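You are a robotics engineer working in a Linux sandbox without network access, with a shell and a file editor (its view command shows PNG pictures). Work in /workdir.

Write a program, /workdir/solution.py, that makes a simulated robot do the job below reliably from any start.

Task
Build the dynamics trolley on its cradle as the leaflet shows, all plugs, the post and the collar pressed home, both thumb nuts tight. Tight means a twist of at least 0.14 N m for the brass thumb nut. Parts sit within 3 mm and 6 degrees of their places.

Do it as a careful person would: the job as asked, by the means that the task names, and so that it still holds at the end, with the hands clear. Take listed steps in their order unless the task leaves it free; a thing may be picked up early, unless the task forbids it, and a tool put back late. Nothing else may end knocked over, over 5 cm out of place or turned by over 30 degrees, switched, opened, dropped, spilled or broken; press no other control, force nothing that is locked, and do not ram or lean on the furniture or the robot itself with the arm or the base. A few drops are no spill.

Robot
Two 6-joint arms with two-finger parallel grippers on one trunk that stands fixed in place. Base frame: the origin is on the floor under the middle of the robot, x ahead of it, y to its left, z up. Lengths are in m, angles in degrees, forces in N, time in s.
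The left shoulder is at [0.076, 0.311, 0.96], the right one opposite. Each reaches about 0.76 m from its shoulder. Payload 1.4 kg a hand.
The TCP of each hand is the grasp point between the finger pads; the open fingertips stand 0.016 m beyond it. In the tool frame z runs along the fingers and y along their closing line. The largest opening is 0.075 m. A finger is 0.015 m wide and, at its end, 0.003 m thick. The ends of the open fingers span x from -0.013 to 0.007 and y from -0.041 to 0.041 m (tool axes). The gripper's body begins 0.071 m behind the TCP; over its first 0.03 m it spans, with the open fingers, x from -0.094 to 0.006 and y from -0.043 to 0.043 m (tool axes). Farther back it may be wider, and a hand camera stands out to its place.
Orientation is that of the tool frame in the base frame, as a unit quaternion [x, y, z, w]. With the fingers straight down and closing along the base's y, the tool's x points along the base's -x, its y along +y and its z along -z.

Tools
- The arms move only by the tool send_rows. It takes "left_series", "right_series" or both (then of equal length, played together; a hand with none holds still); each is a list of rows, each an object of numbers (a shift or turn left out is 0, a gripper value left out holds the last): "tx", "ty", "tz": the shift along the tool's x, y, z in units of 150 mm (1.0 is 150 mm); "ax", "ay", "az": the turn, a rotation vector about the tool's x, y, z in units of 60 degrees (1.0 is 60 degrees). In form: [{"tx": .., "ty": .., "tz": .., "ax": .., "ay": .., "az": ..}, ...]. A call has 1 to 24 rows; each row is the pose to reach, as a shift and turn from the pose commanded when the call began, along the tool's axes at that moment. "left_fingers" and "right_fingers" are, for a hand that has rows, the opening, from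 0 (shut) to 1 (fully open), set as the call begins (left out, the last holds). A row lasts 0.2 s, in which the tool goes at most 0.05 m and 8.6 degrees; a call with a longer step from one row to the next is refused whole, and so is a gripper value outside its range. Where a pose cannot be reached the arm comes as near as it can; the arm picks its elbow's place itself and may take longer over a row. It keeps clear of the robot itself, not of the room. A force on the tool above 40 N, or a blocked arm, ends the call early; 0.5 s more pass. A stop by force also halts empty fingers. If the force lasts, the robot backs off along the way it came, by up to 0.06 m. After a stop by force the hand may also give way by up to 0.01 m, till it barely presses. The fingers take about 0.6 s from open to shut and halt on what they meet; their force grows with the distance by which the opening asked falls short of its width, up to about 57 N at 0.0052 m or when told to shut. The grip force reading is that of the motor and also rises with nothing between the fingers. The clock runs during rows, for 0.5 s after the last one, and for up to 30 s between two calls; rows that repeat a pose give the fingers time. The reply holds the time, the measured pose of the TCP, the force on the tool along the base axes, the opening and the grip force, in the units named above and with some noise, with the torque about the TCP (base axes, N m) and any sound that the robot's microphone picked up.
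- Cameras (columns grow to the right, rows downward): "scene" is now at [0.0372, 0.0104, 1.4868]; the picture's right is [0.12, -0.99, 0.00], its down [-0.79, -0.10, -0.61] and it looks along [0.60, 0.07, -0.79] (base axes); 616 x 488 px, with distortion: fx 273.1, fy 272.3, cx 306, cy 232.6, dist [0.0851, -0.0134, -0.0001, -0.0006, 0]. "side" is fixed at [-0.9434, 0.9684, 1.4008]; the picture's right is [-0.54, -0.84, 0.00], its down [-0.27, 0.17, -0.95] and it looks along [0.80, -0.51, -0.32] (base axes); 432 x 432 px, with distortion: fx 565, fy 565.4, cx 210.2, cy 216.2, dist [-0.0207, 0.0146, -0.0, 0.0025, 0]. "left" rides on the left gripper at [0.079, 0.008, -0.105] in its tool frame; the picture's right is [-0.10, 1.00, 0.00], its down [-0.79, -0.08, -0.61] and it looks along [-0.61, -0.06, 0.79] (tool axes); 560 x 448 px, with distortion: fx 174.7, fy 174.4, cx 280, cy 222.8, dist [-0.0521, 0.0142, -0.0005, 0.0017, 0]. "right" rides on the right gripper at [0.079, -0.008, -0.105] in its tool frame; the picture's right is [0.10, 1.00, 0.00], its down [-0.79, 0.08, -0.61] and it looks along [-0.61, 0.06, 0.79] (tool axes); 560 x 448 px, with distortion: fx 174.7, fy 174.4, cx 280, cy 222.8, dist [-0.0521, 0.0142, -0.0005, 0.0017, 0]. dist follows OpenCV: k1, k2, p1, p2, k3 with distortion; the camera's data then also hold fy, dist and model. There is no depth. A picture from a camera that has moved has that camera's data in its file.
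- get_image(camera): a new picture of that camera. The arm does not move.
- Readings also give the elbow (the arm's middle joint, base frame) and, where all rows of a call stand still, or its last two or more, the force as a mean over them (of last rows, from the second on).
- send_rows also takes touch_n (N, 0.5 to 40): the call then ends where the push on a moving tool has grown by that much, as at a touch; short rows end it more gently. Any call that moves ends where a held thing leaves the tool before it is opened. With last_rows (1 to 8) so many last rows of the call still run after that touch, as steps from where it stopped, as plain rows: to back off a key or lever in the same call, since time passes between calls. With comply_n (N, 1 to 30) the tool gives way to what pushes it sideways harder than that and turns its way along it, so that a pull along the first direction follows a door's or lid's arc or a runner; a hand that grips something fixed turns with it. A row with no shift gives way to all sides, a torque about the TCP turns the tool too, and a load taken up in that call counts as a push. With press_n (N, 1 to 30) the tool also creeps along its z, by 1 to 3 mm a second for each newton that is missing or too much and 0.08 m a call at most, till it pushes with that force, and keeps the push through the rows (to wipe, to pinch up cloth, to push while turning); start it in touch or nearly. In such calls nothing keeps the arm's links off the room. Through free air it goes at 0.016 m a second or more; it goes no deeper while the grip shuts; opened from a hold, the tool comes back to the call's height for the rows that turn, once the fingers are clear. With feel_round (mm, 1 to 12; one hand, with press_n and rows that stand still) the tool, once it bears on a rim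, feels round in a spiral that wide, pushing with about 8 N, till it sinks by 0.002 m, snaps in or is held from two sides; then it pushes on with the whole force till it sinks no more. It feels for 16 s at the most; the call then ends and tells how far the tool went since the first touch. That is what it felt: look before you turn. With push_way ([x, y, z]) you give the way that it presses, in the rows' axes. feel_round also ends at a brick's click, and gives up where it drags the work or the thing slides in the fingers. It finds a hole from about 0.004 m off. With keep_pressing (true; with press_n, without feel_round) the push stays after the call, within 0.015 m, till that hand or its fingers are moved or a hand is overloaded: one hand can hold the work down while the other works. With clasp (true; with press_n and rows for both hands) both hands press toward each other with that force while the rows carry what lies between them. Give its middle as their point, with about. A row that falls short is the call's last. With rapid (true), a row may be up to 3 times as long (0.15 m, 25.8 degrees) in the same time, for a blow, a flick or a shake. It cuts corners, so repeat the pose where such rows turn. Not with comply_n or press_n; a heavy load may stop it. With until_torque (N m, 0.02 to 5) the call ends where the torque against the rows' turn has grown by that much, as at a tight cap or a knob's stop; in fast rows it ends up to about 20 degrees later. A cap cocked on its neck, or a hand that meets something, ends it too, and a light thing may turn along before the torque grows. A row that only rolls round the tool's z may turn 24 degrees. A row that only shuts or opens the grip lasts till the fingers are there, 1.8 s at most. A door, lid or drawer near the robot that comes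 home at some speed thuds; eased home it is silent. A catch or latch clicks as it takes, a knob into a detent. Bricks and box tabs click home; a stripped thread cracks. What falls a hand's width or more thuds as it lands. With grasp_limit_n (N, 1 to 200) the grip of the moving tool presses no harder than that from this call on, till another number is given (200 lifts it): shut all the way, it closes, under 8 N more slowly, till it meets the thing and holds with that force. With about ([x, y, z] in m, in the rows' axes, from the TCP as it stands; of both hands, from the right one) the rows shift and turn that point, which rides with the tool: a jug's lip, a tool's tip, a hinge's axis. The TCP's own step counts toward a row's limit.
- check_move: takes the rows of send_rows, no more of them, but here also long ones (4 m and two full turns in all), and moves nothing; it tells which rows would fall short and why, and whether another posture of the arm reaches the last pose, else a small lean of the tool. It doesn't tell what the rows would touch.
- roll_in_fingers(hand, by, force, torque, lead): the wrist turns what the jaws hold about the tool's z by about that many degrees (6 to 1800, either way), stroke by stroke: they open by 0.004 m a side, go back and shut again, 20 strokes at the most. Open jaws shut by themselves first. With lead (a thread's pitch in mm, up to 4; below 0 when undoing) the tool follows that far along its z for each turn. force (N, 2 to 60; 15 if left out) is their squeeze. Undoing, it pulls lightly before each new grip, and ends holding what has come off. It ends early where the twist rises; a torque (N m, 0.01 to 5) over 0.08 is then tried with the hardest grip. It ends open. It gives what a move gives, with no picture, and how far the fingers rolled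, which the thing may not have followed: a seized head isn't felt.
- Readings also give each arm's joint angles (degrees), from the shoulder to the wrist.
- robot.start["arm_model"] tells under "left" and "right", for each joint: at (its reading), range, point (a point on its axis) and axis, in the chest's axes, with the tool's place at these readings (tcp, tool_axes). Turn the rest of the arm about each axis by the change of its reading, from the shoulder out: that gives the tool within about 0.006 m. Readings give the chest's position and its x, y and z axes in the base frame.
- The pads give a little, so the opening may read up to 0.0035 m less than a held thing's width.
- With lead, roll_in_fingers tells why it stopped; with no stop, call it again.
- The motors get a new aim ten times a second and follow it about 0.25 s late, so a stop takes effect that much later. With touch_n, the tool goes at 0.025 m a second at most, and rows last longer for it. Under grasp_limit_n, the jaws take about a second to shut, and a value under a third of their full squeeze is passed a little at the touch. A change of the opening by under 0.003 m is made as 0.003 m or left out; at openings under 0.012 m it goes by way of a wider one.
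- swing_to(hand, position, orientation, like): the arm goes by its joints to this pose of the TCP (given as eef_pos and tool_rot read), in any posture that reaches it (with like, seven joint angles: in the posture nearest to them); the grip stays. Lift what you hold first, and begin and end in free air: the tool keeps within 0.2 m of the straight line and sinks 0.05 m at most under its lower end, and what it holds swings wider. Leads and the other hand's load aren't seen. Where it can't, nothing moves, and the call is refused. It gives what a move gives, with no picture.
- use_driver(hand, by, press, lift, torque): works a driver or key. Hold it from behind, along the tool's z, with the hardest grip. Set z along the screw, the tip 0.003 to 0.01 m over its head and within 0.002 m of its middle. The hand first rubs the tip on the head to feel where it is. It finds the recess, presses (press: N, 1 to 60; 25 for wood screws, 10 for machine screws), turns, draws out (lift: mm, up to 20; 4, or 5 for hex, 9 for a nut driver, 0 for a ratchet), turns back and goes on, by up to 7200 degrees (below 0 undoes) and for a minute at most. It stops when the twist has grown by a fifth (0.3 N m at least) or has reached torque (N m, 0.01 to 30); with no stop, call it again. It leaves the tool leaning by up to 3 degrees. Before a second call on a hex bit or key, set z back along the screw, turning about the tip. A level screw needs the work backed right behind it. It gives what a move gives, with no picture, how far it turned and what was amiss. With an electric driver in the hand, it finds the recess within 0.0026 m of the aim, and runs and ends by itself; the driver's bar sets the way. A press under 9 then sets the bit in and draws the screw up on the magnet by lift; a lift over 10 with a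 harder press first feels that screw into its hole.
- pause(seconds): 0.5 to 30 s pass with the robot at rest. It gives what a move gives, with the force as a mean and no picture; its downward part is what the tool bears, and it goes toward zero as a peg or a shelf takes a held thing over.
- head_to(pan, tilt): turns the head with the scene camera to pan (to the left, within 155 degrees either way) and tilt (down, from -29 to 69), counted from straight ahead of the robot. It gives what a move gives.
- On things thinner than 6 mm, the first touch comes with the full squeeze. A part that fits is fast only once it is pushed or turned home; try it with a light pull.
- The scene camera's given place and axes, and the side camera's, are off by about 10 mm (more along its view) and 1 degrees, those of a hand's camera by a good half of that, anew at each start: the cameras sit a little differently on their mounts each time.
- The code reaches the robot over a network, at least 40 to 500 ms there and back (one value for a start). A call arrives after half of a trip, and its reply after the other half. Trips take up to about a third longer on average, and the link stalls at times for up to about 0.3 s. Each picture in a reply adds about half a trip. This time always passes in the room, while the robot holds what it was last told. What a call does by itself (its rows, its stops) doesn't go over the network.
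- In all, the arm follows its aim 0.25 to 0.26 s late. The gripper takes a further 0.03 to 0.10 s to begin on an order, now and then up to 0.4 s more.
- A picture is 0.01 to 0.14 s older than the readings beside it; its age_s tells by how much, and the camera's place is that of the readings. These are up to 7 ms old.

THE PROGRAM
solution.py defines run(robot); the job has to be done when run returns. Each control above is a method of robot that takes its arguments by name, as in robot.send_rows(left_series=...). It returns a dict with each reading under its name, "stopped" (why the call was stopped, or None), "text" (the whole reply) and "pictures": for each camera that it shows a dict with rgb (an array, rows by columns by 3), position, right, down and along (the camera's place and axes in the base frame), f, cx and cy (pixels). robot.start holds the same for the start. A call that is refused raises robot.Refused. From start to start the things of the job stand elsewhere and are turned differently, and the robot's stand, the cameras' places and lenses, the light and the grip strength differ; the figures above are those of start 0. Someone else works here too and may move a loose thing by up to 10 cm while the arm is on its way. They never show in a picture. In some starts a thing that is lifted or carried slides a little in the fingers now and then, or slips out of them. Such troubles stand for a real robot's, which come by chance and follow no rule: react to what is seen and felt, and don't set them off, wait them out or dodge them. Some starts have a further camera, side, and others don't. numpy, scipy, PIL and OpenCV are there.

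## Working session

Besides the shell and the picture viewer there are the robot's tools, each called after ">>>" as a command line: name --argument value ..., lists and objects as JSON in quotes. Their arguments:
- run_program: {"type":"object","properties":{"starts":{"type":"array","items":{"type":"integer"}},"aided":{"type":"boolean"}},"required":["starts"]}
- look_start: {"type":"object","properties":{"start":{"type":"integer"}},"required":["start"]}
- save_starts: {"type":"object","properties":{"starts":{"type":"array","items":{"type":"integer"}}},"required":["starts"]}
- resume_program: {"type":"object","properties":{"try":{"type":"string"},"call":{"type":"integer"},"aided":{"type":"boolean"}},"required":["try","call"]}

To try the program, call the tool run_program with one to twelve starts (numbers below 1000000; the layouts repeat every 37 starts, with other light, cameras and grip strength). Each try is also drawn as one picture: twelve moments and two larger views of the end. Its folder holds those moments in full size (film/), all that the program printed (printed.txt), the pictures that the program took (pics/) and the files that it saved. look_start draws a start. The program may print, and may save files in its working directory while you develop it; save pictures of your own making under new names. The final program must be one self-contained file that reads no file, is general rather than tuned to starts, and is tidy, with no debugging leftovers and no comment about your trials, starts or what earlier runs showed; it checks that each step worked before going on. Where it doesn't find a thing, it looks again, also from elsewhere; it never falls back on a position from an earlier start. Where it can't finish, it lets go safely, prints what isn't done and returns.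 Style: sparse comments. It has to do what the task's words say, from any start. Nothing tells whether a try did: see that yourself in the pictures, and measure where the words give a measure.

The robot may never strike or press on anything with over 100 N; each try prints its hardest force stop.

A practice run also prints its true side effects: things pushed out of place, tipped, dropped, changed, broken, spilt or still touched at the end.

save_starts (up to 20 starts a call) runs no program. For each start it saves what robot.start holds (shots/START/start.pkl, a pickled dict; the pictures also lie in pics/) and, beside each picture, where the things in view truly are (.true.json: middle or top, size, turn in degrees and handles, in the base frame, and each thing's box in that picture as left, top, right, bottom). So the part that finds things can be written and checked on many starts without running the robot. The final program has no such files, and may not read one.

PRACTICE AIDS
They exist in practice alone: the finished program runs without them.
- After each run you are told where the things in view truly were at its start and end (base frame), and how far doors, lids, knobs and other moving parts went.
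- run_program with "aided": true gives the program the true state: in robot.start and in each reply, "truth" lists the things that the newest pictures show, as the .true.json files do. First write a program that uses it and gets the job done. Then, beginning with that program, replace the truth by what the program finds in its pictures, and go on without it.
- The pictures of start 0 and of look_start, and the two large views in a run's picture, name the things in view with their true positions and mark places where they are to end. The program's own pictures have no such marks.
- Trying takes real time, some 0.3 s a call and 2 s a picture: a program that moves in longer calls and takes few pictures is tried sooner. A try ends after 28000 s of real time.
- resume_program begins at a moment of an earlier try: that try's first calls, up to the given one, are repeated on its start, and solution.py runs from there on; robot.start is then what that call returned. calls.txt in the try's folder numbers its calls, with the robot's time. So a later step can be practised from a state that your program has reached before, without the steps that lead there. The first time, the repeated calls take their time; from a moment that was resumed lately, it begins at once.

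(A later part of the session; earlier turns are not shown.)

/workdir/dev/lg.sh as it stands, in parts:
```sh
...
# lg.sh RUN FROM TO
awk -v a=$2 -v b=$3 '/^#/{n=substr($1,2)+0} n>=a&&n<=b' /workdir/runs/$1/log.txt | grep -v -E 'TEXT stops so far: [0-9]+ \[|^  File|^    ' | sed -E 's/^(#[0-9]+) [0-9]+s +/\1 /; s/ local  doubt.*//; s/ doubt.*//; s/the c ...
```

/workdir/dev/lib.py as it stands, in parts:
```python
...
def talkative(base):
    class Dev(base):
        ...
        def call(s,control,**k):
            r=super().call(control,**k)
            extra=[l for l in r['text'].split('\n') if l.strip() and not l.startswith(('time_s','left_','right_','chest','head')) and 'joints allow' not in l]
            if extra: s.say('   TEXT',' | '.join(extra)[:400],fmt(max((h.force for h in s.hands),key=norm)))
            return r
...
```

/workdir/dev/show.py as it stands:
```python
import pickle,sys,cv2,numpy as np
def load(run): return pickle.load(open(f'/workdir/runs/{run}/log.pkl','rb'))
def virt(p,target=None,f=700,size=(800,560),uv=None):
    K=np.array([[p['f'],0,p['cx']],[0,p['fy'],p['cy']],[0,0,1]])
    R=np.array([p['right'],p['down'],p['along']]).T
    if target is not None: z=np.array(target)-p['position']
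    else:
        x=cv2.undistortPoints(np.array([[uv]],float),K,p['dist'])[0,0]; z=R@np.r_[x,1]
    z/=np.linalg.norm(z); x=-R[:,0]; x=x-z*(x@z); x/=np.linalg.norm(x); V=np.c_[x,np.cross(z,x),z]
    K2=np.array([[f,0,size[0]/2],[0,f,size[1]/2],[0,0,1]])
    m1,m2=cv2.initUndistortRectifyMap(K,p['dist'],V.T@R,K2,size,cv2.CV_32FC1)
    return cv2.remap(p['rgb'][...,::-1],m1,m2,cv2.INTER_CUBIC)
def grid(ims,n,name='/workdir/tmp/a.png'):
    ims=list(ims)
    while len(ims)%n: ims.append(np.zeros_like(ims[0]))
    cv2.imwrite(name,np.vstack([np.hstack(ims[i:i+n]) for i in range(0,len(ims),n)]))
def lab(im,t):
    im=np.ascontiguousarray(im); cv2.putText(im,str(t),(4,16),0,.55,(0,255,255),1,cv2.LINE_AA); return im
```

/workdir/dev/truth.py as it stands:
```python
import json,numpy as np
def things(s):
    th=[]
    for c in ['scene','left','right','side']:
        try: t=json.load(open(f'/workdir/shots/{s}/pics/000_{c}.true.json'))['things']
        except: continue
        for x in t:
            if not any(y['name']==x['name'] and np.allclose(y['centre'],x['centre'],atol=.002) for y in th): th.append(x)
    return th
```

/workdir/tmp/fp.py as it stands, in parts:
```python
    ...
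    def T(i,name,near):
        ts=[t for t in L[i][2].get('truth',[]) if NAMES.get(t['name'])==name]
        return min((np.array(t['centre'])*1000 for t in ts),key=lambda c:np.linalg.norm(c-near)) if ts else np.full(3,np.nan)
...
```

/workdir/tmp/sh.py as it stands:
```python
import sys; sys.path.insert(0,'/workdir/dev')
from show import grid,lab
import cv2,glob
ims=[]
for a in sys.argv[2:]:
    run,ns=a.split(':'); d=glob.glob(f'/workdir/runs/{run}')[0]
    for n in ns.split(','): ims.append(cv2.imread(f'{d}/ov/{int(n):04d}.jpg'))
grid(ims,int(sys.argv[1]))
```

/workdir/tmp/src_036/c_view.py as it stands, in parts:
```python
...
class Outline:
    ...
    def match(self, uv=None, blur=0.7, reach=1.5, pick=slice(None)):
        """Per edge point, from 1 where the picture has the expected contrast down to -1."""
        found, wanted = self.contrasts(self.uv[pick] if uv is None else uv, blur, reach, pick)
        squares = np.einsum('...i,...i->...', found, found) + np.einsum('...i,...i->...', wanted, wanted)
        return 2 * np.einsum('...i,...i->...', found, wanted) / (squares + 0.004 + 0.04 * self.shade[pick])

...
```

View /workdir/tmp/a.png

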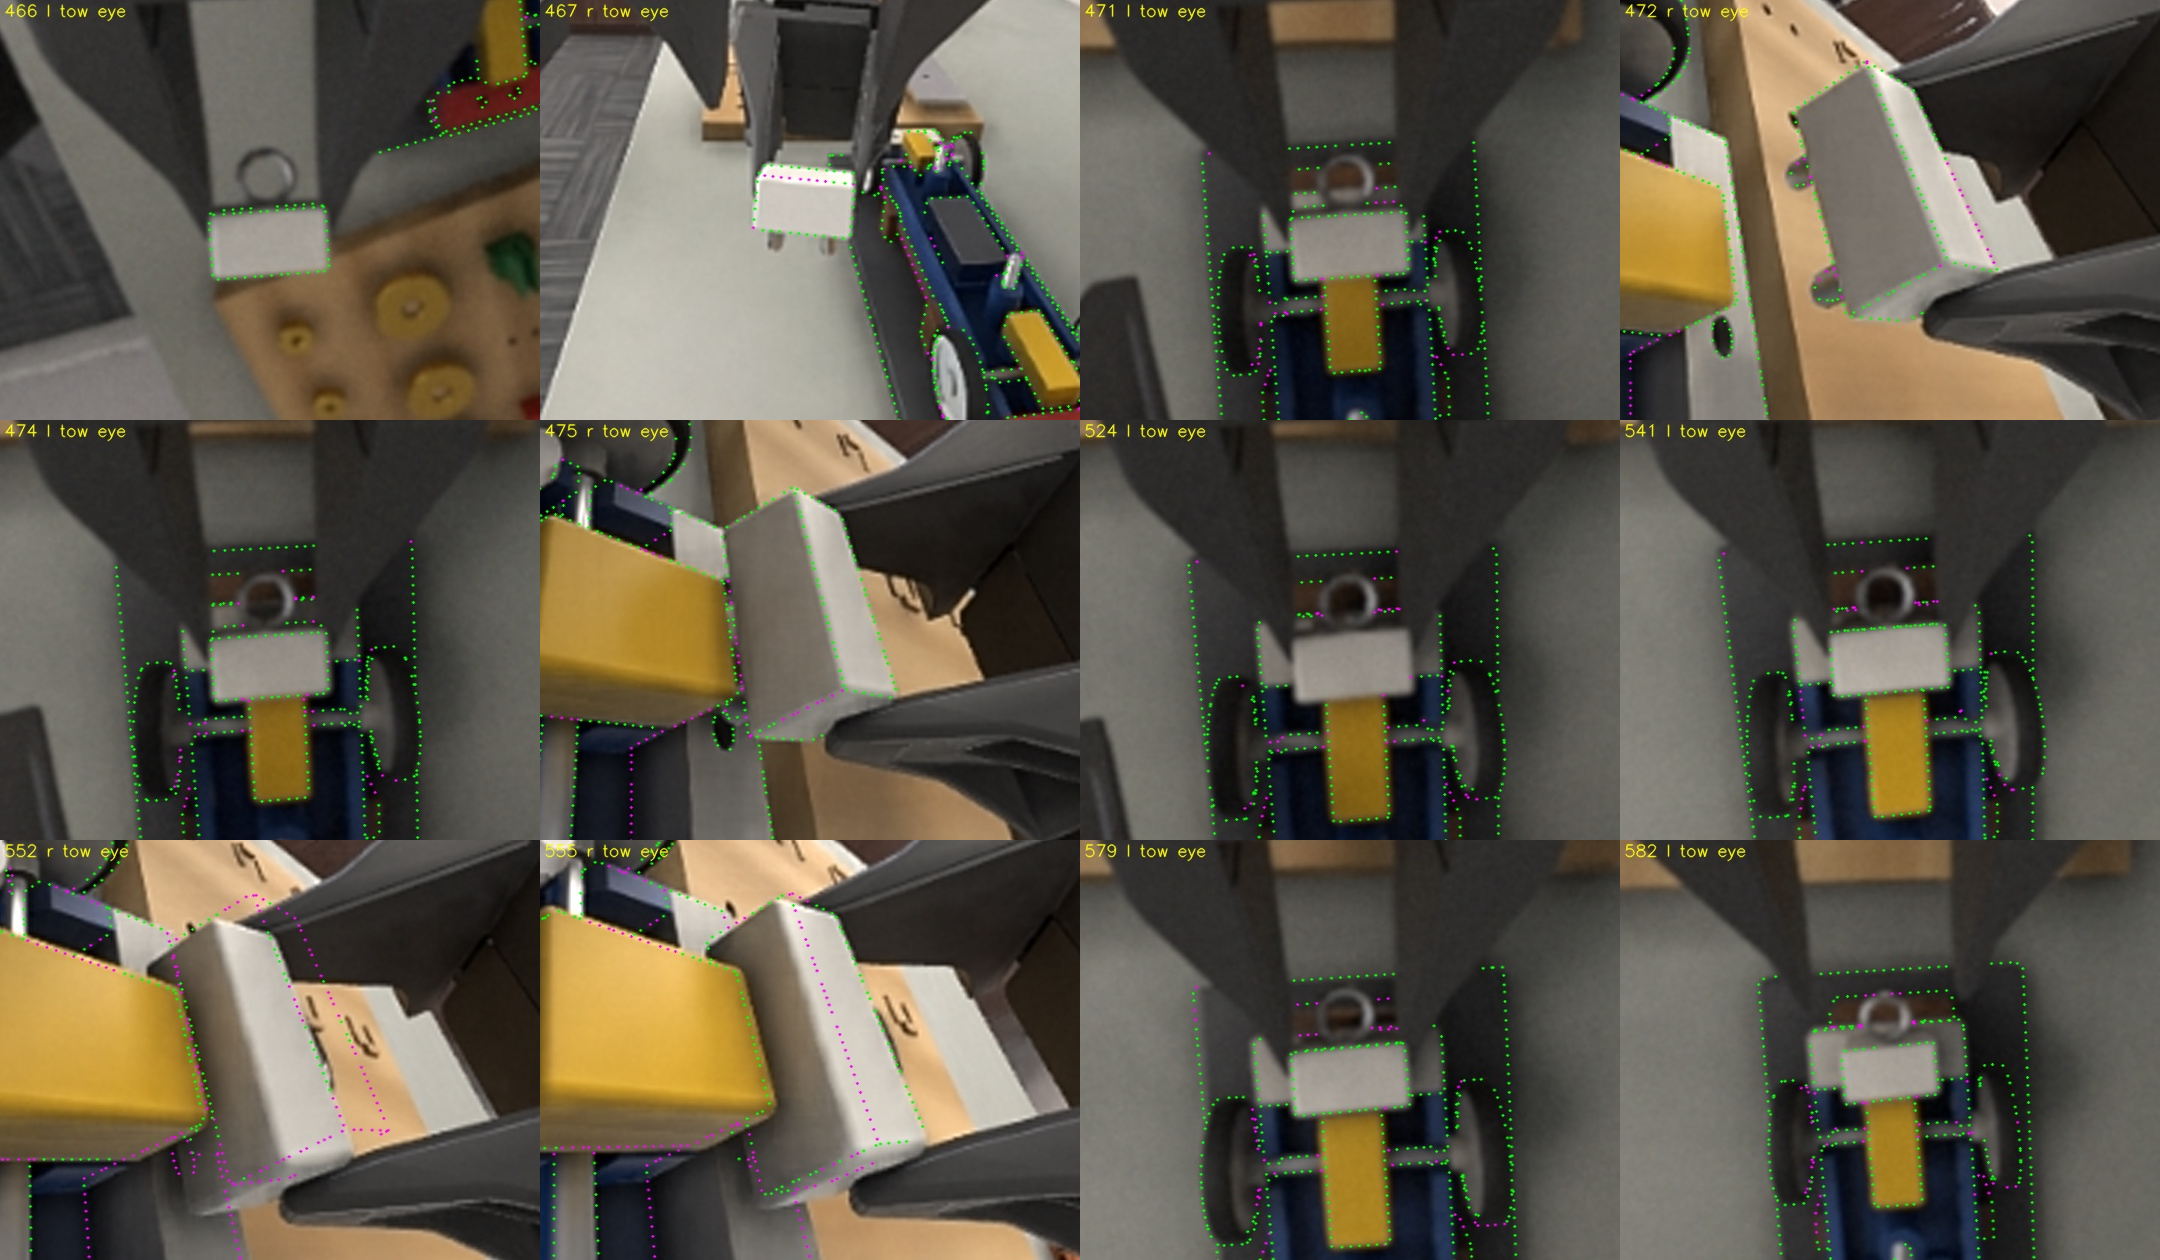

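```bash
cd /workdir && cat src/i_plan.py | sed -n 1,125p
```

```text
Grip = collections.namedtuple('Grip', 'hand pose width')
PAD = np.array([(x, 0, z) for x in np.arange(-9.7, 5.6) for z in np.arange(-9.5, 16) if x > -4.5 - (16 - z)])
TIPS = np.array([(-4.7, 0, 16), (5.8, 0, 16)])
PLAY = 7.0


def make_grips(kind):
    """Tool poses in the part's frame with their widths, costs that grow as the hold gets poorer, and a thinned choice."""
    grips = []
    for frame, half, axes in kind.holds:
        for k, degrees, flip in itertools.product(map('xyz'.index, axes), range(0, 360, 10), BOTH):
            closing = flip * np.eye(3)[k]
            ahead = turn(np.eye(3)[k], degrees)[:3, :3] @ np.eye(3)[k - 1]
            facing = np.eye(4)
            facing[:3, :3] = np.c_[np.cross(closing, ahead), closing, ahead]
            reach = np.abs(ahead) @ half
            depths = np.arange(min(reach + 2.5, 13), max(3 - reach, -13), -0.5)
            points = hand_points('left', 2 * half[k] + 4)
            points = points[(points[:, 2] > -25) | (np.arange(len(points)) % 5 == 0)]
            for aside in (1, -2, -5, 4) if len(depths) else ():
                tools = facing @ np.array([at(aside, 0, depth - 16) for depth in depths])
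                deepest = bisect.bisect(tools, False, key=lambda T: kind.shape.distance(apply(frame @ T, points), 3).min() > 1.2)
                for n, T in enumerate(tools[deepest::5 if reach < 9 else 7]):
                    pad = apply(T, PAD)
                    pad = pad[(np.abs(pad) <= np.maximum(half, 2.5)).all(1)]
                    if len(pad) >= 17 and kind.shape.distance(apply(frame @ T, points), 3).min() > 1.2:
                        lever = np.cross(apply(frame, pad.mean(0)) - kind.shape.centre, frame[:3, k])
                        cost = 70 / len(pad) + 0.025 * norm(lever * (1, 1, 1 if kind.flips else 0.3)) + 0.05 * abs(aside - 1)
                        grips.append((frame @ T, 2 * half[k], cost, degrees % 30 == 0 and aside == 1 and n % 2 == 0))
    return tuple(map(np.array, zip(*grips)))


def stand_off(part, grip, back=-EZ):
    """How far the hand has to back away from a grip, along a direction in its own frame, to be clear of the part."""
    points = hand_points(grip.hand.name, 0)
    return next((d for d in range(18, 75, 4) if part.shape.distance(apply(grip.pose, points + d * back), 4).min() >= 4), 75)


class Stand:
    """How well a hand, with each of some grips, gets at a part in a given pose."""

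    def __init__(self, cell, hand, part, pose, grips, widths, lift, strain, rocked=False):
        self.cell, self.hand, self.part, self.widths = cell, hand, part, widths
        self.lifts = np.array([at(z=z) for z in np.arange(0, lift + 8, 8.0)])
        self.tools = pose @ part.kind.same @ grips[:, None]
        room = np.minimum(hand.room(self.tools), hand.room(self.lifts[-1] @ self.tools))
        for x, y in itertools.product(BOTH, BOTH) if rocked and part.kind.corner.any() else ():
            room = np.minimum(room, hand.room(self.lifts[-1] @ pose @ part.kind.rocked(x, y) @ inv(pose) @ self.tools) + 3)
        lean = np.degrees(np.arccos(np.clip(-self.tools[..., 2, 2], -1, 1)))
        q = np.nan_to_num(np.degrees(hand.joints(self.tools)))
        # A leaning tool and a stretched arm both make the hand soft and clumsy.
        costs = strain * ((lean / 40) ** 2 + 0.006 * np.maximum(60 - q[..., 2], 0) ** 2) + np.abs(q[..., 5]) / 300
        costs += 0.12 * np.maximum(16 - room, 0) + np.maximum(5 - room, 0)
        self.costs, self.room = np.where((room > -2) & (lean < 82), costs, np.inf), room
        i, s = np.nonzero(self.costs < np.inf)
        if len(i):
            gaps = cell.gaps(self.tools[i, s], hand_points(hand.name, widths[i] + PLAY, False), 5, [part])
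            self.costs[i, s] += np.where(gaps > 0, 0.1 * (5 - gaps), np.inf)
        self.checked = np.zeros(self.costs.shape, bool)

    def best(self, i):
        """The cost and the tool's pose for one grip, after a close check of the clearance."""
        while True:
            s = self.costs[i].argmin()
            if self.checked[i, s] or self.costs[i, s] == np.inf:
                return self.costs[i, s], self.tools[i, s]
            points = hand_points(self.hand.name, self.widths[i] + PLAY)
            gap = self.cell.gaps(self.lifts @ self.tools[i, s], points, 5, [self.part]).min()
            self.costs[i, s] += 0.1 * (5 - gap) ** 2 + 6 * max(1.3 - gap, 0) if gap > 0 else np.inf
            self.checked[i, s] = True

    def choice(self, extra, count):
        """The best grips here, no two alike."""
        found = []
        for i in np.argsort(self.costs.min(1) + extra):
            if len(found) >= count or self.costs[i].min() == np.inf:
                break
            unlike = np.abs(self.tools[found, 0, :3] - self.tools[i, 0, :3]) * (25, 25, 25, 1)
            if (unlike.max((1, 2)) > 5.5).all() and self.best(i)[0] < np.inf:
                found.append(i)
        return found


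class Planner(Finder):
    """Chooses the grips that bring a part to its seat, from hand to hand if need be."""

    HANDOVER = 3.0

    def plan(self, part, holding=None, whim=0.0):
        """Returns a cost and the grips in turn. holding is the grip in which the part already is; whim varies the choice."""
        kind, seat = part.kind, part.carrier.pose @ part.place
        poses, widths, costs, plain = kind.grips
        costs = costs + whim * self.belief.random.random(len(costs))
        if holding:
            poses, widths = np.r_[poses, [holding.pose]], np.r_[widths, holding.width]
            costs, plain = np.r_[costs, 0], np.r_[plain, False]
        strain = 1.5 if kind.pressed else 1.0
        seats = {h: Stand(self, h, part, seat, poses, widths, part.travel + 10, strain, True) for h in self.hands}
        queue, order, starts, best = [], itertools.count(), {}, (np.inf, None)
        if holding:
            best = seats[holding.hand].best(len(poses) - 1)[0], [holding]
            starts[holding.hand] = [(0.0, len(poses) - 1, holding)]
        for hand in () if holding else self.hands:
            pick = Stand(self, hand, part, part.pose, poses, widths, 24, 0.5)

            def start(i):
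                cost, tool = pick.best(i)
                return cost + costs[i], i, Grip(hand, inv(part.pose) @ tool, widths[i])

            floor = pick.costs.min(1) + seats[hand].costs.min(1) + costs
            for i in np.argsort(floor):
                if floor[i] < best[0] and start(i)[0] + seats[hand].best(i)[0] < best[0]:
                    best = start(i)[0] + seats[hand].best(i)[0], [start(i)[2]]
            if best[0] > self.HANDOVER + 2:
                starts[hand] = [start(i) for i in pick.choice(costs, 70)]
        if best[0] < self.HANDOVER + 2:
            return best
        ends = {h: seats[h].choice(costs, 70) for h in self.hands}
        least = {h: min([seats[h].best(i)[0] + costs[i] for i in ends[h]], default=np.inf) for h in self.hands}
        rest = {h: self.HANDOVER + min(least[self.other(h)], least[h] + self.HANDOVER + 0.4) for h in self.hands}
        for hand, options in starts.items():
            for cost, i, grip in options:
                heapq.heappush(queue, (cost + rest[hand], next(order), cost, i, [grip], False))
        middle = np.flatnonzero(plain & (costs < 1.6))
        same = kind.same[::2] if kind.round else kind.same
```

```bash
cd /workdir && awk '/DONE 4/{f=1} /DONE 5/{exit} f' runs/036_start153/log.txt | grep -E "PLAN|locate|swept|ENTER|TROUBLE|press|HOME|closed" | sed -E 's/ [0-9]+s +/ /; s/ T\?//' | cut -c1-110 | awk 'NR<=32 || /PLAN|TROUBLE|HOME|press|locate/' | head -75
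```

```text
#418 PLAN tow eye 4.3 [('r', 17, 30)] 1s
#428 closed 16.9/17.4 [-1.1 -0.4 -0.5][0.1 -0.2 -0.1]
#438 locate rl 0.57 moved [0.4 -2.0 1.2][-0.6 0.7 -2.2] 
#441 locate rl 0.55 moved [0.1 -0.3 -0.2][-0.7 0.4 -0.1] 
#460 swept 15 [-2.4 0.3 8.8]0 F[2 2 2]
#462 ENTER tow eye False [-3.8 2.3 5.3]1 F[2 2 12] lean 32
#481 swept 16 [-1.8 0.1 9.4]1 F[-0 1 4]
#483 ENTER tow eye False [-3.5 1.8 6.1]1 F[0 2 10] lean 32
#500 swept 13 [-1.5 1.3 10.3]0 F[1 1 1]
#502 ENTER tow eye False [-2.9 3.0 6.6]1 F[3 3 13] lean 32
#523 swept 15 [0.0 1.3 10.7]0 F[1 1 1]
#525 ENTER tow eye False [-1.4 2.9 6.8]1 F[2 2 11] lean 32
#529 locate rl 0.58 moved [-0.0 -0.1 0.1][0.1 0.2 -0.0] 
#555 swept 18 [-2.0 -1.4 8.9]1 F[-0 2 4]
#557 ENTER tow eye False [-3.4 -0.0 5.0]1 F[1 0 10] lean 31
#583 swept 17 [-1.7 -1.2 9.6]1 F[3 3 4]
#585 ENTER tow eye False [-3.4 0.0 4.7]1 F[-0 0 9] lean 32
#606 swept 15 [-1.7 -0.3 10.3]1 F[2 3 4]
#608 ENTER tow eye False [-3.2 1.1 6.5]1 F[0 2 10] lean 32
#628 swept 14 [-1.8 3.4 11.0]1 F[1 1 2]
#630 ENTER tow eye False [-3.2 4.9 7.2]1 F[2 2 12] lean 32
#634 locate rl 0.55 moved [0.0 0.2 -0.1][-0.0 0.1 0.1] 
#650 swept 13 [-2.6 2.1 9.0]0 F[-2 -0 1]
#652 ENTER tow eye False [-3.9 3.8 5.2]1 F[1 2 10] lean 32
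#675 swept 19 [-1.2 -1.4 9.3]1 F[-2 -0 3]
#677 ENTER tow eye False [-2.7 -0.1 5.0]0 F[1 2 10] lean 32
#698 swept 12 [-1.7 2.4 10.5]1 F[-0 1 1]
#700 ENTER tow eye False [-3.4 4.0 6.8]1 F[0 1 10] lean 32
#721 swept 16 [-0.6 1.6 10.9]1 F[-2 -1 1]
#723 ENTER tow eye False [-2.0 3.3 7.3]1 F[1 1 11] lean 32
#724 TROUBLE Trouble the tow eye does not go in insert2059<bring2475<fit2541<act2689
#729 PLAN tow eye 10.8 [('r', 17, 31), ('l', 17, 179), ('r', 31, 41)] 0s
#734 locate rl 0.74 moved [0.2 1.1 -0.8][-0.0 -0.6 0.9] 
#737 locate rl 0.73 moved [-0.0 0.7 -0.4][-0.2 -0.5 0.3] 
#751 locate lr 0.46 moved [0.2 -0.0 0.2][-0.3 0.8 -0.1] 
#755 locate lr 0.40 moved [-0.0 0.1 -0.3][-0.8 0.8 0.0] 
#758 locate lr 0.54 moved [-0.1 0.1 -0.2][0.3 -0.2 -0.3] 
#770 locate rl 0.72 moved [0.7 0.6 0.3][1.5 -0.1 -1.1] 
#776 locate rl 0.50 moved [0.6 -0.1 0.4][-0.2 1.5 -2.1] 
#779 locate rl 0.51 moved [0.4 -0.1 0.4][-0.2 -0.1 -0.4] 
#882 locate rl 0.49 moved [0.8 -0.1 0.3][-0.9 -1.3 -0.0] 
#971 locate rl 0.51 moved [-1.1 0.1 -0.1][-0.5 0.2 -0.2] 
#1072 TROUBLE Trouble the tow eye does not go in insert2059<bring2475<fit2541<act2689
#1087 PLAN tow eye 3.9 [('r', 31, 8)] 0s
#1107 locate rl 0.58 moved [0.2 0.1 0.1][0.4 -1.8 -1.1] 
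#1110 locate rl 0.57 moved [0.4 -0.1 0.2][-0.2 0.1 -0.2] 
#1138 press [0 0 -11] [-4.2 -1.7 -3.1]2 F[0 1 15] [0 1 15]
#1139 press [0 0 -15] [-5.3 -2.3 -8.6]3 F[-1 0 20] [-1 0 20]
#1141 HOME tow eye True [-2.8 0.5 0.3]2 F[-8 -2 -3]
```

```bash
cd /workdir && sed -n 125,200p src/i_plan.py; grep -A1 "swept" runs/036_start153/log.txt | awk '/gauge/' | sed -n '/^#46[0-9] /,/^#1072/p' | head -26 | cut -c1-60 | awk '{printf "%s %s; ", $1,$4}'; cd tmp && python3 sh.py 4 036_start153:437,438,440,441,775,776,778,779,1106,1107,1109,1110
```

```text
        same = kind.same[::2] if kind.round else kind.same
        done = set()
        while queue and queue[0][0] < best[0] and len(done) < 150:
            _, _, cost, i, chain, last = heapq.heappop(queue)
            grip = chain[-1]
            if not last and (grip.hand, i) in done:
                continue
            if len(chain) > 1 and (self.hands_gap(*chain[-2:]) < 2.5 or self.meeting(part, *chain[-2:]) is None):
                continue
            if last:
                return cost, chain
            done.add((grip.hand, i))
            taker = self.other(grip.hand)
            others = np.union1d(middle if len(chain) < 3 else [], ends[taker]).astype(int)
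            tools = same @ poses[others, None]
            gaps = self.rough_gaps(grip, taker, tools, widths[others])
            for n, j in enumerate(others):
                for s in np.argsort(-gaps[n])[:3]:
                    if gaps[n, s] > 2.5:
                        total = cost + self.HANDOVER + costs[j] + 0.15 * (8 - gaps[n, s])
                        longer = chain + [Grip(taker, tools[n, s], widths[j])]
                        if j in ends[taker]:
                            whole = total + seats[taker].best(j)[0]
                            heapq.heappush(queue, (whole, next(order), whole, j, longer, True))
                        if len(chain) < 3:
                            heapq.heappush(queue, (total + rest[taker], next(order), total, j, longer, False))
        return best

    @staticmethod
    def rough_gaps(grip, taker, tools, widths):
        """Distances between a hand that grips and the other hand at many poses."""
        gaps = np.full(tools.shape[:2], -1.0)
        n, s = np.nonzero(tools[..., :3, 2] @ grip.pose[:3, 2] < 0.6)
        shape = hand_shape(grip.hand.name, round(grip.width + PLAY / 2))
        for fine, stride in ((False, 1), (True, 7)):
            if len(n):
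                points = hand_points(taker.name, widths[n] + PLAY / 2, fine)[:, ::stride]
                gaps[n, s] = shape.distance(apply(inv(grip.pose) @ tools[n, s], points), 8).min(1)
                n, s = n[gaps[n, s] > 2.5], s[gaps[n, s] > 2.5]
        return gaps

    @staticmethod
    def hands_gap(first, second):
        """The least distance between two hands on one part, as either opens and backs away."""
        backing, least = np.array([at(z=-z) for z in (0, 10, 22, 40)]), 8
        for one, two in ((first, second), (second, first)):
            points = apply(inv(one.pose) @ two.pose @ backing, hand_points(two.hand.name, two.width + PLAY))
            least = min(least, hand_shape(one.hand.name, round(one.width)).distance(points, 8).min())
            if least < 2.5:
                break
        return least

    def meeting(self, part, giver, taker):
        """A pose of the part over the free table at which both hands hold it at ease, or None."""
        random = np.random.default_rng(1)
        poses = np.tile(np.eye(4), (2500, 1, 1))
        poses[:, :3, :3] = Rotation.random(len(poses), random).as_matrix()
        poses[:, :3, 3] = random.uniform((-170, -60, 130), (-100, 60, 260), (len(poses), 3)) + self.cradle.pose[:3, 3] * (1, 0.5, 1)
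        room = np.minimum(giver.hand.room(poses @ giver.pose), taker.hand.room(poses @ taker.pose))
        good = np.flatnonzero(room > 10)
        poses, room = poses[good], room[good]
        for grip in (giver, taker) if len(good) else ():
            room = np.minimum(room, grip.hand.room(poses @ grip.pose @ at(z=-25 - stand_off(part, grip))))
        for k in np.argsort(0.05 * poses[:, 2, 3] - np.minimum(room, 28))[:25]:
            tools = [poses[k] @ grip.pose for grip in (giver, taker)]
            free = min(self.gaps(T, hand_points(grip.hand.name, 75), 25, [part]) for T, grip in zip(tools, (giver, taker)))
            joints = giver.hand.joints(tools[0]), taker.hand.joints(tools[1])
            if room[k] > 10 and free >= 25 and self.arms_gap(giver.hand, *joints, 30, links_only=True) >= 20:
                return poses[k]
        return None
#462 9.3; #483 9.3; #502 9.4; #525 9.5; #557 9.0; #585 8.5; #608 9.8; #630 inf; #652 9.9; #677 8.8; #700 inf; #723 inf; #808 inf; #831 9.9; #878 9.2; #903 inf; #921 inf; #942 10.3; #967 9.3; #992 inf; #1013 inf; #1042 10.3; #1071 9.3; #1135 6.9; #1215 8.2; #1234 9.8; 
```

View /workdir/tmp/a.png

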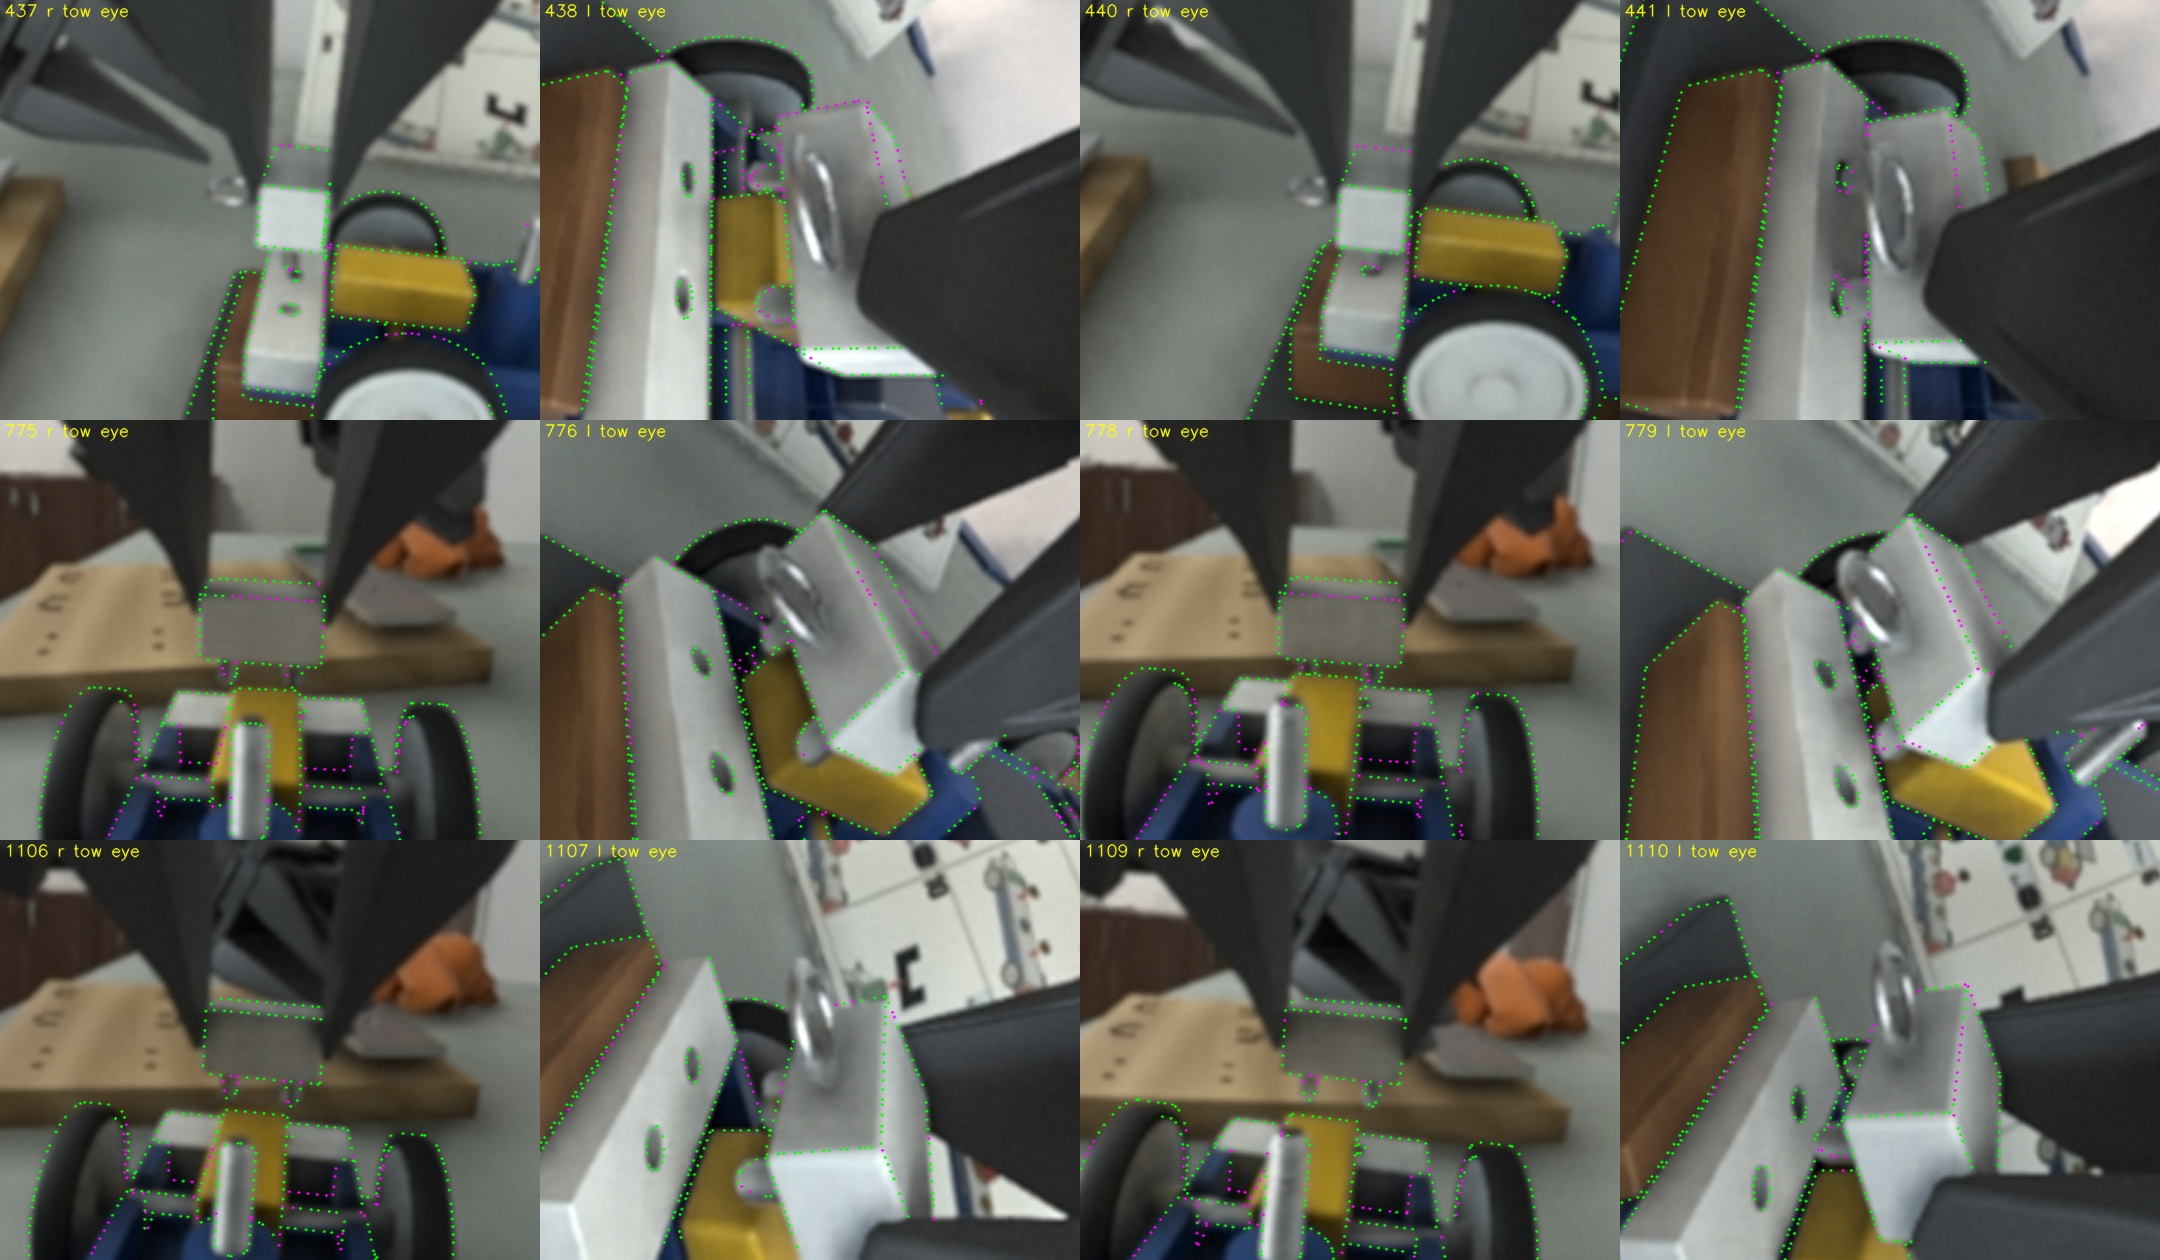

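```bash
cd /workdir && cat > tmp/pk.py <<'EOF'
import sys,glob,re
for d in sorted(sum((glob.glob(f'/workdir/runs/{r}_*') for r in sys.argv[1:]),[])):
    out=[];n=0;last=0
    for l in open(d+'/log.txt'):
        if ' ENTER ' in l: n+=1
        m=re.match(r'#(\d+) \d+s DONE (\d+) (\w+)',l)
        if m: out.append(f'{m[3][:3]}{n}'); n=0
    print(d[-12:],' '.join(out))
EOF
python3 tmp/pk.py 033 036; awk '/DONE 8/{f=1} /DONE 9/{exit} f' runs/036_start153/log.txt | grep -E "PLAN|locate|TROUBLE|HOME|closed|gauge|TEXT|STROKES" | sed -E 's/ [0-9]+s +/ /; s/ T\?//' | cut -c1-130 | head -60
```

```text
033_start113 whe1 whe5 bal1 kee2 kee1 tow2 buf1 dec1 nut1 nut2 pos1 bra1 bra1 red2 cli1 col2 car2
033_start117 whe1 whe1 bal1 kee1 kee1 tow1 buf3 dec1 nut6 nut1 pos1 bra1 bra1 red1 cli1 col1 car1
033_start120 whe1 whe1 bal1 kee2 kee1 tow1 buf1 dec1 nut1 nut1 pos1 bra1 bra1 red2 cli13 col1 car1
033_start125 whe1 whe1 bal3 kee1 kee3 tow1 buf1 dec4 nut1 nut1
033_start126 whe3 whe2 bal1 kee6 kee1
033_start132 whe4 whe17 bal1 kee1 kee1 tow1 buf1 dec1 nut1 nut2 pos3 bra3 bra1 red1 cli1 col1 car2
033_start141 whe1 whe1 bal1 kee1 kee1 tow1 buf1 dec1 nut1 nut5 pos7 bra1 bra1 red1 cli2 col1 car1
033_start144 whe1 whe1 bal1 kee4 kee1 tow8 buf1 dec1 nut1 nut1 pos3 bra1 bra1 red1 cli1 col1 car1
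036_start148 whe1 whe1 bal1 kee2 kee1 tow5 buf1 dec1 nut1 nut15 pos1 bra1 bra3 red1 cli1 col1 car1
036_start149 whe1 whe1 bal1 kee4 kee1 tow2 buf1 dec1 nut4 nut2 pos1 bra2 bra2 red1 cli1 col1 car1
036_start151 whe1 whe1 bal1 kee2 kee4
036_start153 whe1 whe1 bal1 kee7 kee1 tow25 buf5 dec1 nut4 nut30 pos1 bra5 bra1 red1 cli1 col3 car1
036_start155 whe1 whe2 bal1 kee1 kee10 tow3 buf1 dec1 nut1 nut1 pos1 bra1 bra1 red5 cli6 col1 car1
036_start156 whe1 whe1 bal1 kee2 kee2 tow1 buf1 dec1 nut1 nut1 pos3 bra3 bra2 red3 cli1 col1 car1
036_start159 whe1 whe1 bal1 kee1 kee1 tow1 buf1 dec1 nut1 nut1 pos1 bra1 bra2 red1 cli1 col2 car1
036_start164 whe1 whe1 bal1 kee1 kee1 tow1 buf1 dec3 nut2 nut1 pos1 bra1 bra2 red1 cli1 col1 car1
#1677 PLAN nut 2.0 [('r', 21, 1)] 1s
#1678 TEXT stops so far: 1, the hardest at 46 N [4.2 -0.1 -2.0]
#1680 TEXT stops so far: 1, the hardest at 46 N [1.1 0.5 -1.5]
#1681 TEXT stops so far: 1, the hardest at 46 N [-0.2 -0.5 1.3]
#1683 TEXT stops so far: 1, the hardest at 46 N [0.2 0.7 1.6]
#1684 TEXT stops so far: 1, the hardest at 46 N [-0.7 1.4 1.7]
#1685 TEXT stops so far: 1, the hardest at 46 N [1.3 -0.6 0.0]
#1686 TEXT stops so far: 1, the hardest at 46 N [0.5 1.0 -0.2]
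#1686 closed 19.6/21.0 [0.6 -0.6 0.7][-0.3 0.1 -0.0]
#1688 TEXT stops so far: 1, the hardest at 46 N [0.7 0.5 -2.9]
#1689 TEXT stops so far: 1, the hardest at 46 N [-7.8 -2.4 -1.3]
#1690 TEXT stops so far: 1, the hardest at 46 N [-6.5 -3.2 -1.9]
#1691 TEXT stops so far: 1, the hardest at 46 N [-7.6 -3.8 -0.2]
#1692 TEXT stops so far: 1, the hardest at 46 N [-7.5 3.3 1.9]
#1693 TEXT stops so far: 1, the hardest at 46 N [-6.6 -2.7 -0.8]
#1695 locate rl 0.55 moved [-0.3 -0.0 0.6][-1.8 0.4 0.0] 
#1696 TEXT stops so far: 1, the hardest at 46 N [5.4 3.3 -0.5]
#1698 locate rl 0.52 moved [-0.0 -0.2 -0.2][-1.0 0.2 0.2] 
#1699 TEXT stops so far: 1, the hardest at 46 N [6.3 2.6 -0.3]
#1700 TEXT stops so far: 1, the hardest at 46 N [-5.4 3.5 1.6]
#1701 TEXT stops so far: 1, the hardest at 46 N [-6.9 -1.9 2.6]
#1702 TEXT stops so far: 1, the hardest at 46 N [-4.2 2.4 1.3]
#1703 TEXT stops so far: 1, the hardest at 46 N [-5.4 3.3 1.6]
#1704 TEXT stops so far: 1, the hardest at 46 N [-4.9 2.6 1.2]
#1705 TEXT stops so far: 1, the hardest at 46 N [-3.9 2.4 1.4]
#1706 TEXT stops so far: 1, the hardest at 46 N [3.7 3.5 4.6]
#1707 TEXT stops so far: 1, the hardest at 46 N [-4.2 2.3 1.0]
#1708 TEXT stops so far: 1, the hardest at 46 N [-5.6 2.9 2.0]
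#1709 TEXT stops so far: 1, the hardest at 46 N [-5.0 2.8 1.5]
#1710 TEXT stops so far: 1, the hardest at 46 N [-4.4 1.2 2.2]
#1711 TEXT stops so far: 1, the hardest at 46 N [-4.9 2.8 2.0]
#1712 TEXT stops so far: 1, the hardest at 46 N [-4.1 2.3 1.0]
#1713 TEXT stops so far: 1, the hardest at 46 N [-4.0 1.9 1.8]
#1714 TEXT stops so far: 1, the hardest at 46 N [-4.5 2.1 1.3]
#1715 TEXT stops so far: 1, the hardest at 46 N [-4.6 1.6 1.7]
#1716 TEXT stops so far: 1, the hardest at 46 N [-4.4 2.6 1.4]
#1717 TEXT stops so far: 1, the hardest at 46 N [3.6 2.4 2.9]
#1718 TEXT stops so far: 1, the hardest at 46 N [5.4 2.1 7.8]
#1719 TEXT stops so far: 1, the hardest at 46 N [6.5 2.9 -0.5]
#1720 TEXT stops so far: 1, the hardest at 46 N [-6.9 -1.9 -0.4]
#1721 TEXT stops so far: 1, the hardest at 46 N [-6.6 -2.6 0.9]
#1722 TEXT stops so far: 1, the hardest at 46 N [-4.4 1.7 2.7]
#1723 TEXT stops so far: 1, the hardest at 46 N [2.9 2.6 2.2]
#1724 TEXT stops so far: 1, the hardest at 46 N [2.3 2.3 3.8]
#1725 TEXT stops so far: 1, the hardest at 46 N [0.6 1.9 4.5]
#1726 TEXT stops so far: 1, the hardest at 46 N [-3.6 0.8 1.1]
#1727 TEXT stops so far: 1, the hardest at 46 N [-3.2 2.1 0.9]
#1728 TEXT stops so far: 1, the hardest at 46 N [-4.0 0.8 1.5]
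#1729 TEXT stops so far: 1, the hardest at 46 N [-3.3 1.8 2.5]
#1730 TEXT stops so far: 1, the hardest at 46 N [-3.9 1.8 1.6]
#1731 TEXT stops so far: 1, the hardest at 46 N [-3.3 2.1 1.2]
#1732 TEXT stops so far: 1, the hardest at 46 N [-2.8 1.7 1.2]
#1733 TEXT stops so far: 1, the hardest at 46 N [4.6 -0.3 2.2]
#1734 TEXT stops so far: 1, the hardest at 46 N [-3.2 2.4 1.3]
#1735 TEXT stops so far: 1, the hardest at 46 N [3.1 1.3 2.6]
#1736 TEXT stops so far: 1, the hardest at 46 N [4.9 2.2 7.1]
#1737 TEXT stops so far: 1, the hardest at 46 N [3.4 1.4 -1.0]
#1738 TEXT stops so far: 1, the hardest at 46 N [-3.0 -0.9 0.4]
#1739 TEXT stops so far: 1, the hardest at 46 N [-3.0 1.1 1.4]
#1740 TEXT stops so far: 1, the hardest at 46 N [5.2 1.9 -0.4]
```

```bash
cd /workdir && sed -i "s/if extra: s.say('   TEXT'/extra=[l for l in extra if not l.startswith('stops so far')]\n            if extra: s.say('   TEXT'/" dev/lib.py && cat > tmp/tail.py <<'EOF'
import sys,glob,re
for d in sorted(sum((glob.glob(f'/workdir/runs/{r}_*') for r in sys.argv[2:]),[])):
    rows=[];cur=None
    for l in open(d+'/log.txt'):
        m=re.match(r'#(\d+) \d+s\s+(sunk|swept \d+|ENTER .*(?:True|False)) \[(.*?)\](\d+) T(?:\[(.*?)\]/(\d+)|\?)',l)
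        if m:
            k=m[2].split()[0]; b=[float(x) for x in m[3].split()]; t=[float(x) for x in m[5].split()] if m[5] else None
            f=lambda v:'(%.0f %.0f %.0f)'%tuple(v) if v else ''
            if k=='sunk': cur=f'#{m[1]} b{f(b)} T{f(t)}'
            elif k=='swept': cur+=f' >{m[2].split()[1]} b{f(b)} T{f(t)}'
            else: rows.append(cur+f' /{m[6]} {m[2].split()[-1][0]}')
        m=re.match(r'#(\d+) \d+s DONE (\d+) (\w+)',l)
        if m:
            if len(rows)>=int(sys.argv[1]): print(d[-12:],m[3]); print('\n'.join('   '+r for r in rows[:9]+rows[9:][-2:]))
            rows=[]
EOF
python3 tmp/tail.py 5 033
```

```text
033_start113 wheel
   #85 b(-0 1 4) T(-2 -1 7) /19 T
   #99 b(-1 0 4) T(-2 0 7) /20 F
   #107 b(-1 -1 4) T(-1 0 7) /19 T
   #124 b(-1 0 4) T(-1 1 7) /19 T
   #140 b(-2 0 4) T(-5 0 6) /19 T
033_start117 nut
   #567 b(1 -0 7) T(1 0 8) >16 b(-4 -8 8) T(-4 -9 7) /5 F
   #593 b(1 0 7) T(-1 -2 8) >18 b(1 1 8) T(-1 -1 8) /4 F
   #618 b(-0 -1 7) T(-2 -1 8) >17 b(-1 -3 8) T(-4 -5 8) /4 F
   #641 b(1 -0 7) T(2 -3 8) >13 b(-0 -2 8) T(0 -5 8) /3 F
   #665 b(0 0 6) T(3 0 8) >11 b(-0 -2 7) T(1 -3 8) /3 F
   #682 b(0 0 -1) T(-1 0 -0) /0 T
033_start120 clip
   #1228 b(3 2 9) T(-0 -1 10) >14 b(-1 5 11) T(-7 4 10) /1 F
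   #1253 b(6 2 12) T(-5 2 10) >11 b(7 -1 14) T(-5 -0 10) /1 F
   #1270 b(3 2 14) T(-6 2 10) >11 b(-0 3 14) T(-11 4 10) /1 F
   #1285 b(5 3 14) T(-7 4 10) >12 b(0 4 15) T(-12 6 10) /1 F
   #1310 b(1 1 9) T(-2 -1 10) >12 b(-2 2 10) T(-8 1 10) /1 F
   #1332 b(-1 -1 11) T(-9 -2 10) >16 b(-4 1 13) T(-14 2 10) /2 F
   #1359 b(2 2 12) T(-6 2 10) >11 b(-0 2 13) T(-9 2 10) /1 F
   #1380 b(2 1 12) T(-7 1 10) >14 b(-1 2 14) T(-11 3 10) /1 F
   #1405 b(-0 -0 8) T(-4 -2 10) >14 b(-4 -1 10) T(-9 -1 10) /2 F
   #1474 b(1 -0 12) T(-9 1 10) >11 b(-3 2 14) T(-13 3 10) /2 F
   #1548 b(-0 -0 8) T(-2 -3 8) >17 b(1 2 8) T(-2 -3 8) /1 T
033_start126 keeper
   #342 b(-0 -1 10) T(-3 -3 10) >10 b(-1 2 11) T(-4 -1 10) /1 F
   #363 b(-0 1 9) T(-1 -4 10) >15 b(-1 1 10) T(-2 0 10) /2 F
   #387 b(2 1 9) T(-1 0 10) >12 b(1 1 9) T(-2 0 10) /1 F
   #405 b(-0 0 9) T(-3 0 10) >13 b(-1 2 9) T(-4 1 10) /2 F
   #431 b(-1 -0 9) T(-2 -2 10) >14 b(-2 4 10) T(-2 2 10) /0 F
   #454 b(-1 -1 7) T(-4 -2 8) >17 b(-1 0 7) T(-4 -2 8) /1 T
033_start132 wheel
   #170 b(1 0 8) T(-8 -0 9) >19 b(-0 1 6) T(-10 -0 6) /27 T
   #205 b(-0 -0 8) T(-10 2 9) >18 b(-1 -1 6) T(-12 -0 6) /27 T
   #255 b(-0 -1 7) T(-10 1 7) >17 b(-0 -1 7) T(-10 1 6) /27 F
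   #280 b(1 -2 8) T(-10 1 7) >12 b(0 -2 7) T(-11 1 6) /28 F
   #301 b(-1 -0 6) T(-9 -0 9) >18 b(-3 0 5) T(-11 1 6) /28 F
   #330 b(1 -1 6) T(-8 -0 7) >18 b(-0 -1 6) T(-9 1 6) /28 F
   #355 b(0 -0 6) T(-9 2 7) >14 b(-2 -1 6) T(-11 1 6) /28 F
   #375 b(2 -2 7) T(-9 2 8) >15 b(-0 -3 6) T(-12 -0 6) /28 F
   #403 b(-2 -0 6) T(-12 1 7) >16 b(-2 -0 6) T(-12 1 6) /28 F
   #598 b(-2 -2 6) T(-13 2 7) >22 b(3 8 9) T(-8 11 9) /24 F
   #632 b(0 1 3) T(-9 1 7) /29 T
033_start141 nut
   #820 b(1 -0 7) T(0 -1 7) >16 b(4 8 7) T(3 7 6) /1 F
   #844 b(0 -0 7) T(0 2 7) >20 b(-0 -0 7) T(-2 -1 6) /2 F
   #874 b(0 -0 7) T(-2 -0 6) >17 b(0 0 6) T(-2 -0 5) /1 F
   #900 b(1 -0 7) T(1 -2 7) >14 b(-0 -2 8) T(0 -5 7) /2 F
   #923 b(0 -0 2) T(-2 -0 4) >4 b(-1 -3 2) T(-2 -0 3) /1 T
033_start141 post
   #1110 b(0 -0 12) T(1 -0 12) >14 b(-1 1 13) T(-0 2 12) /16 F
   #1131 b(-0 -0 13) T(-1 -0 12) >17 b(-5 6 13) T(-6 6 12) /16 F
   #1154 b(1 0 13) T(1 2 12) >15 b(0 2 13) T(1 4 12) /16 F
   #1175 b(-0 0 13) T(-0 2 12) >14 b(-1 2 13) T(-1 4 12) /16 F
   #1202 b(-1 -1 8) T(0 -0 13) >2 b(-3 1 7) T(-0 -0 12) /14 T
   #1226 b(1 1 14) T(1 1 12) >17 b(2 -1 14) T(0 2 12) /1 F
   #1254 b(-1 1 14) T(-2 2 12) >18 b(1 -2 13) T(-1 0 11) /1 T
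033_start144 tow
   #419 b(-1 -1 7) T >17 b(-2 -1 8) T /None F
   #443 b(-0 -0 9) T >18 b(-1 -2 9) T /None F
   #472 b(-1 -1 8) T >15 b(-1 -3 9) T /None F
   #498 b(-1 1 10) T >16 b(-1 -3 10) T /None F
   #528 b(-2 -2 7) T >16 b(-7 3 8) T /None F
   #554 b(-0 0 9) T >14 b(-1 -3 9) T /None F
   #579 b(-2 -3 9) T >15 b(-2 -4 10) T /None F
   #605 b(-2 -1 10) T >17 b(-2 -3 10) T /None T
```

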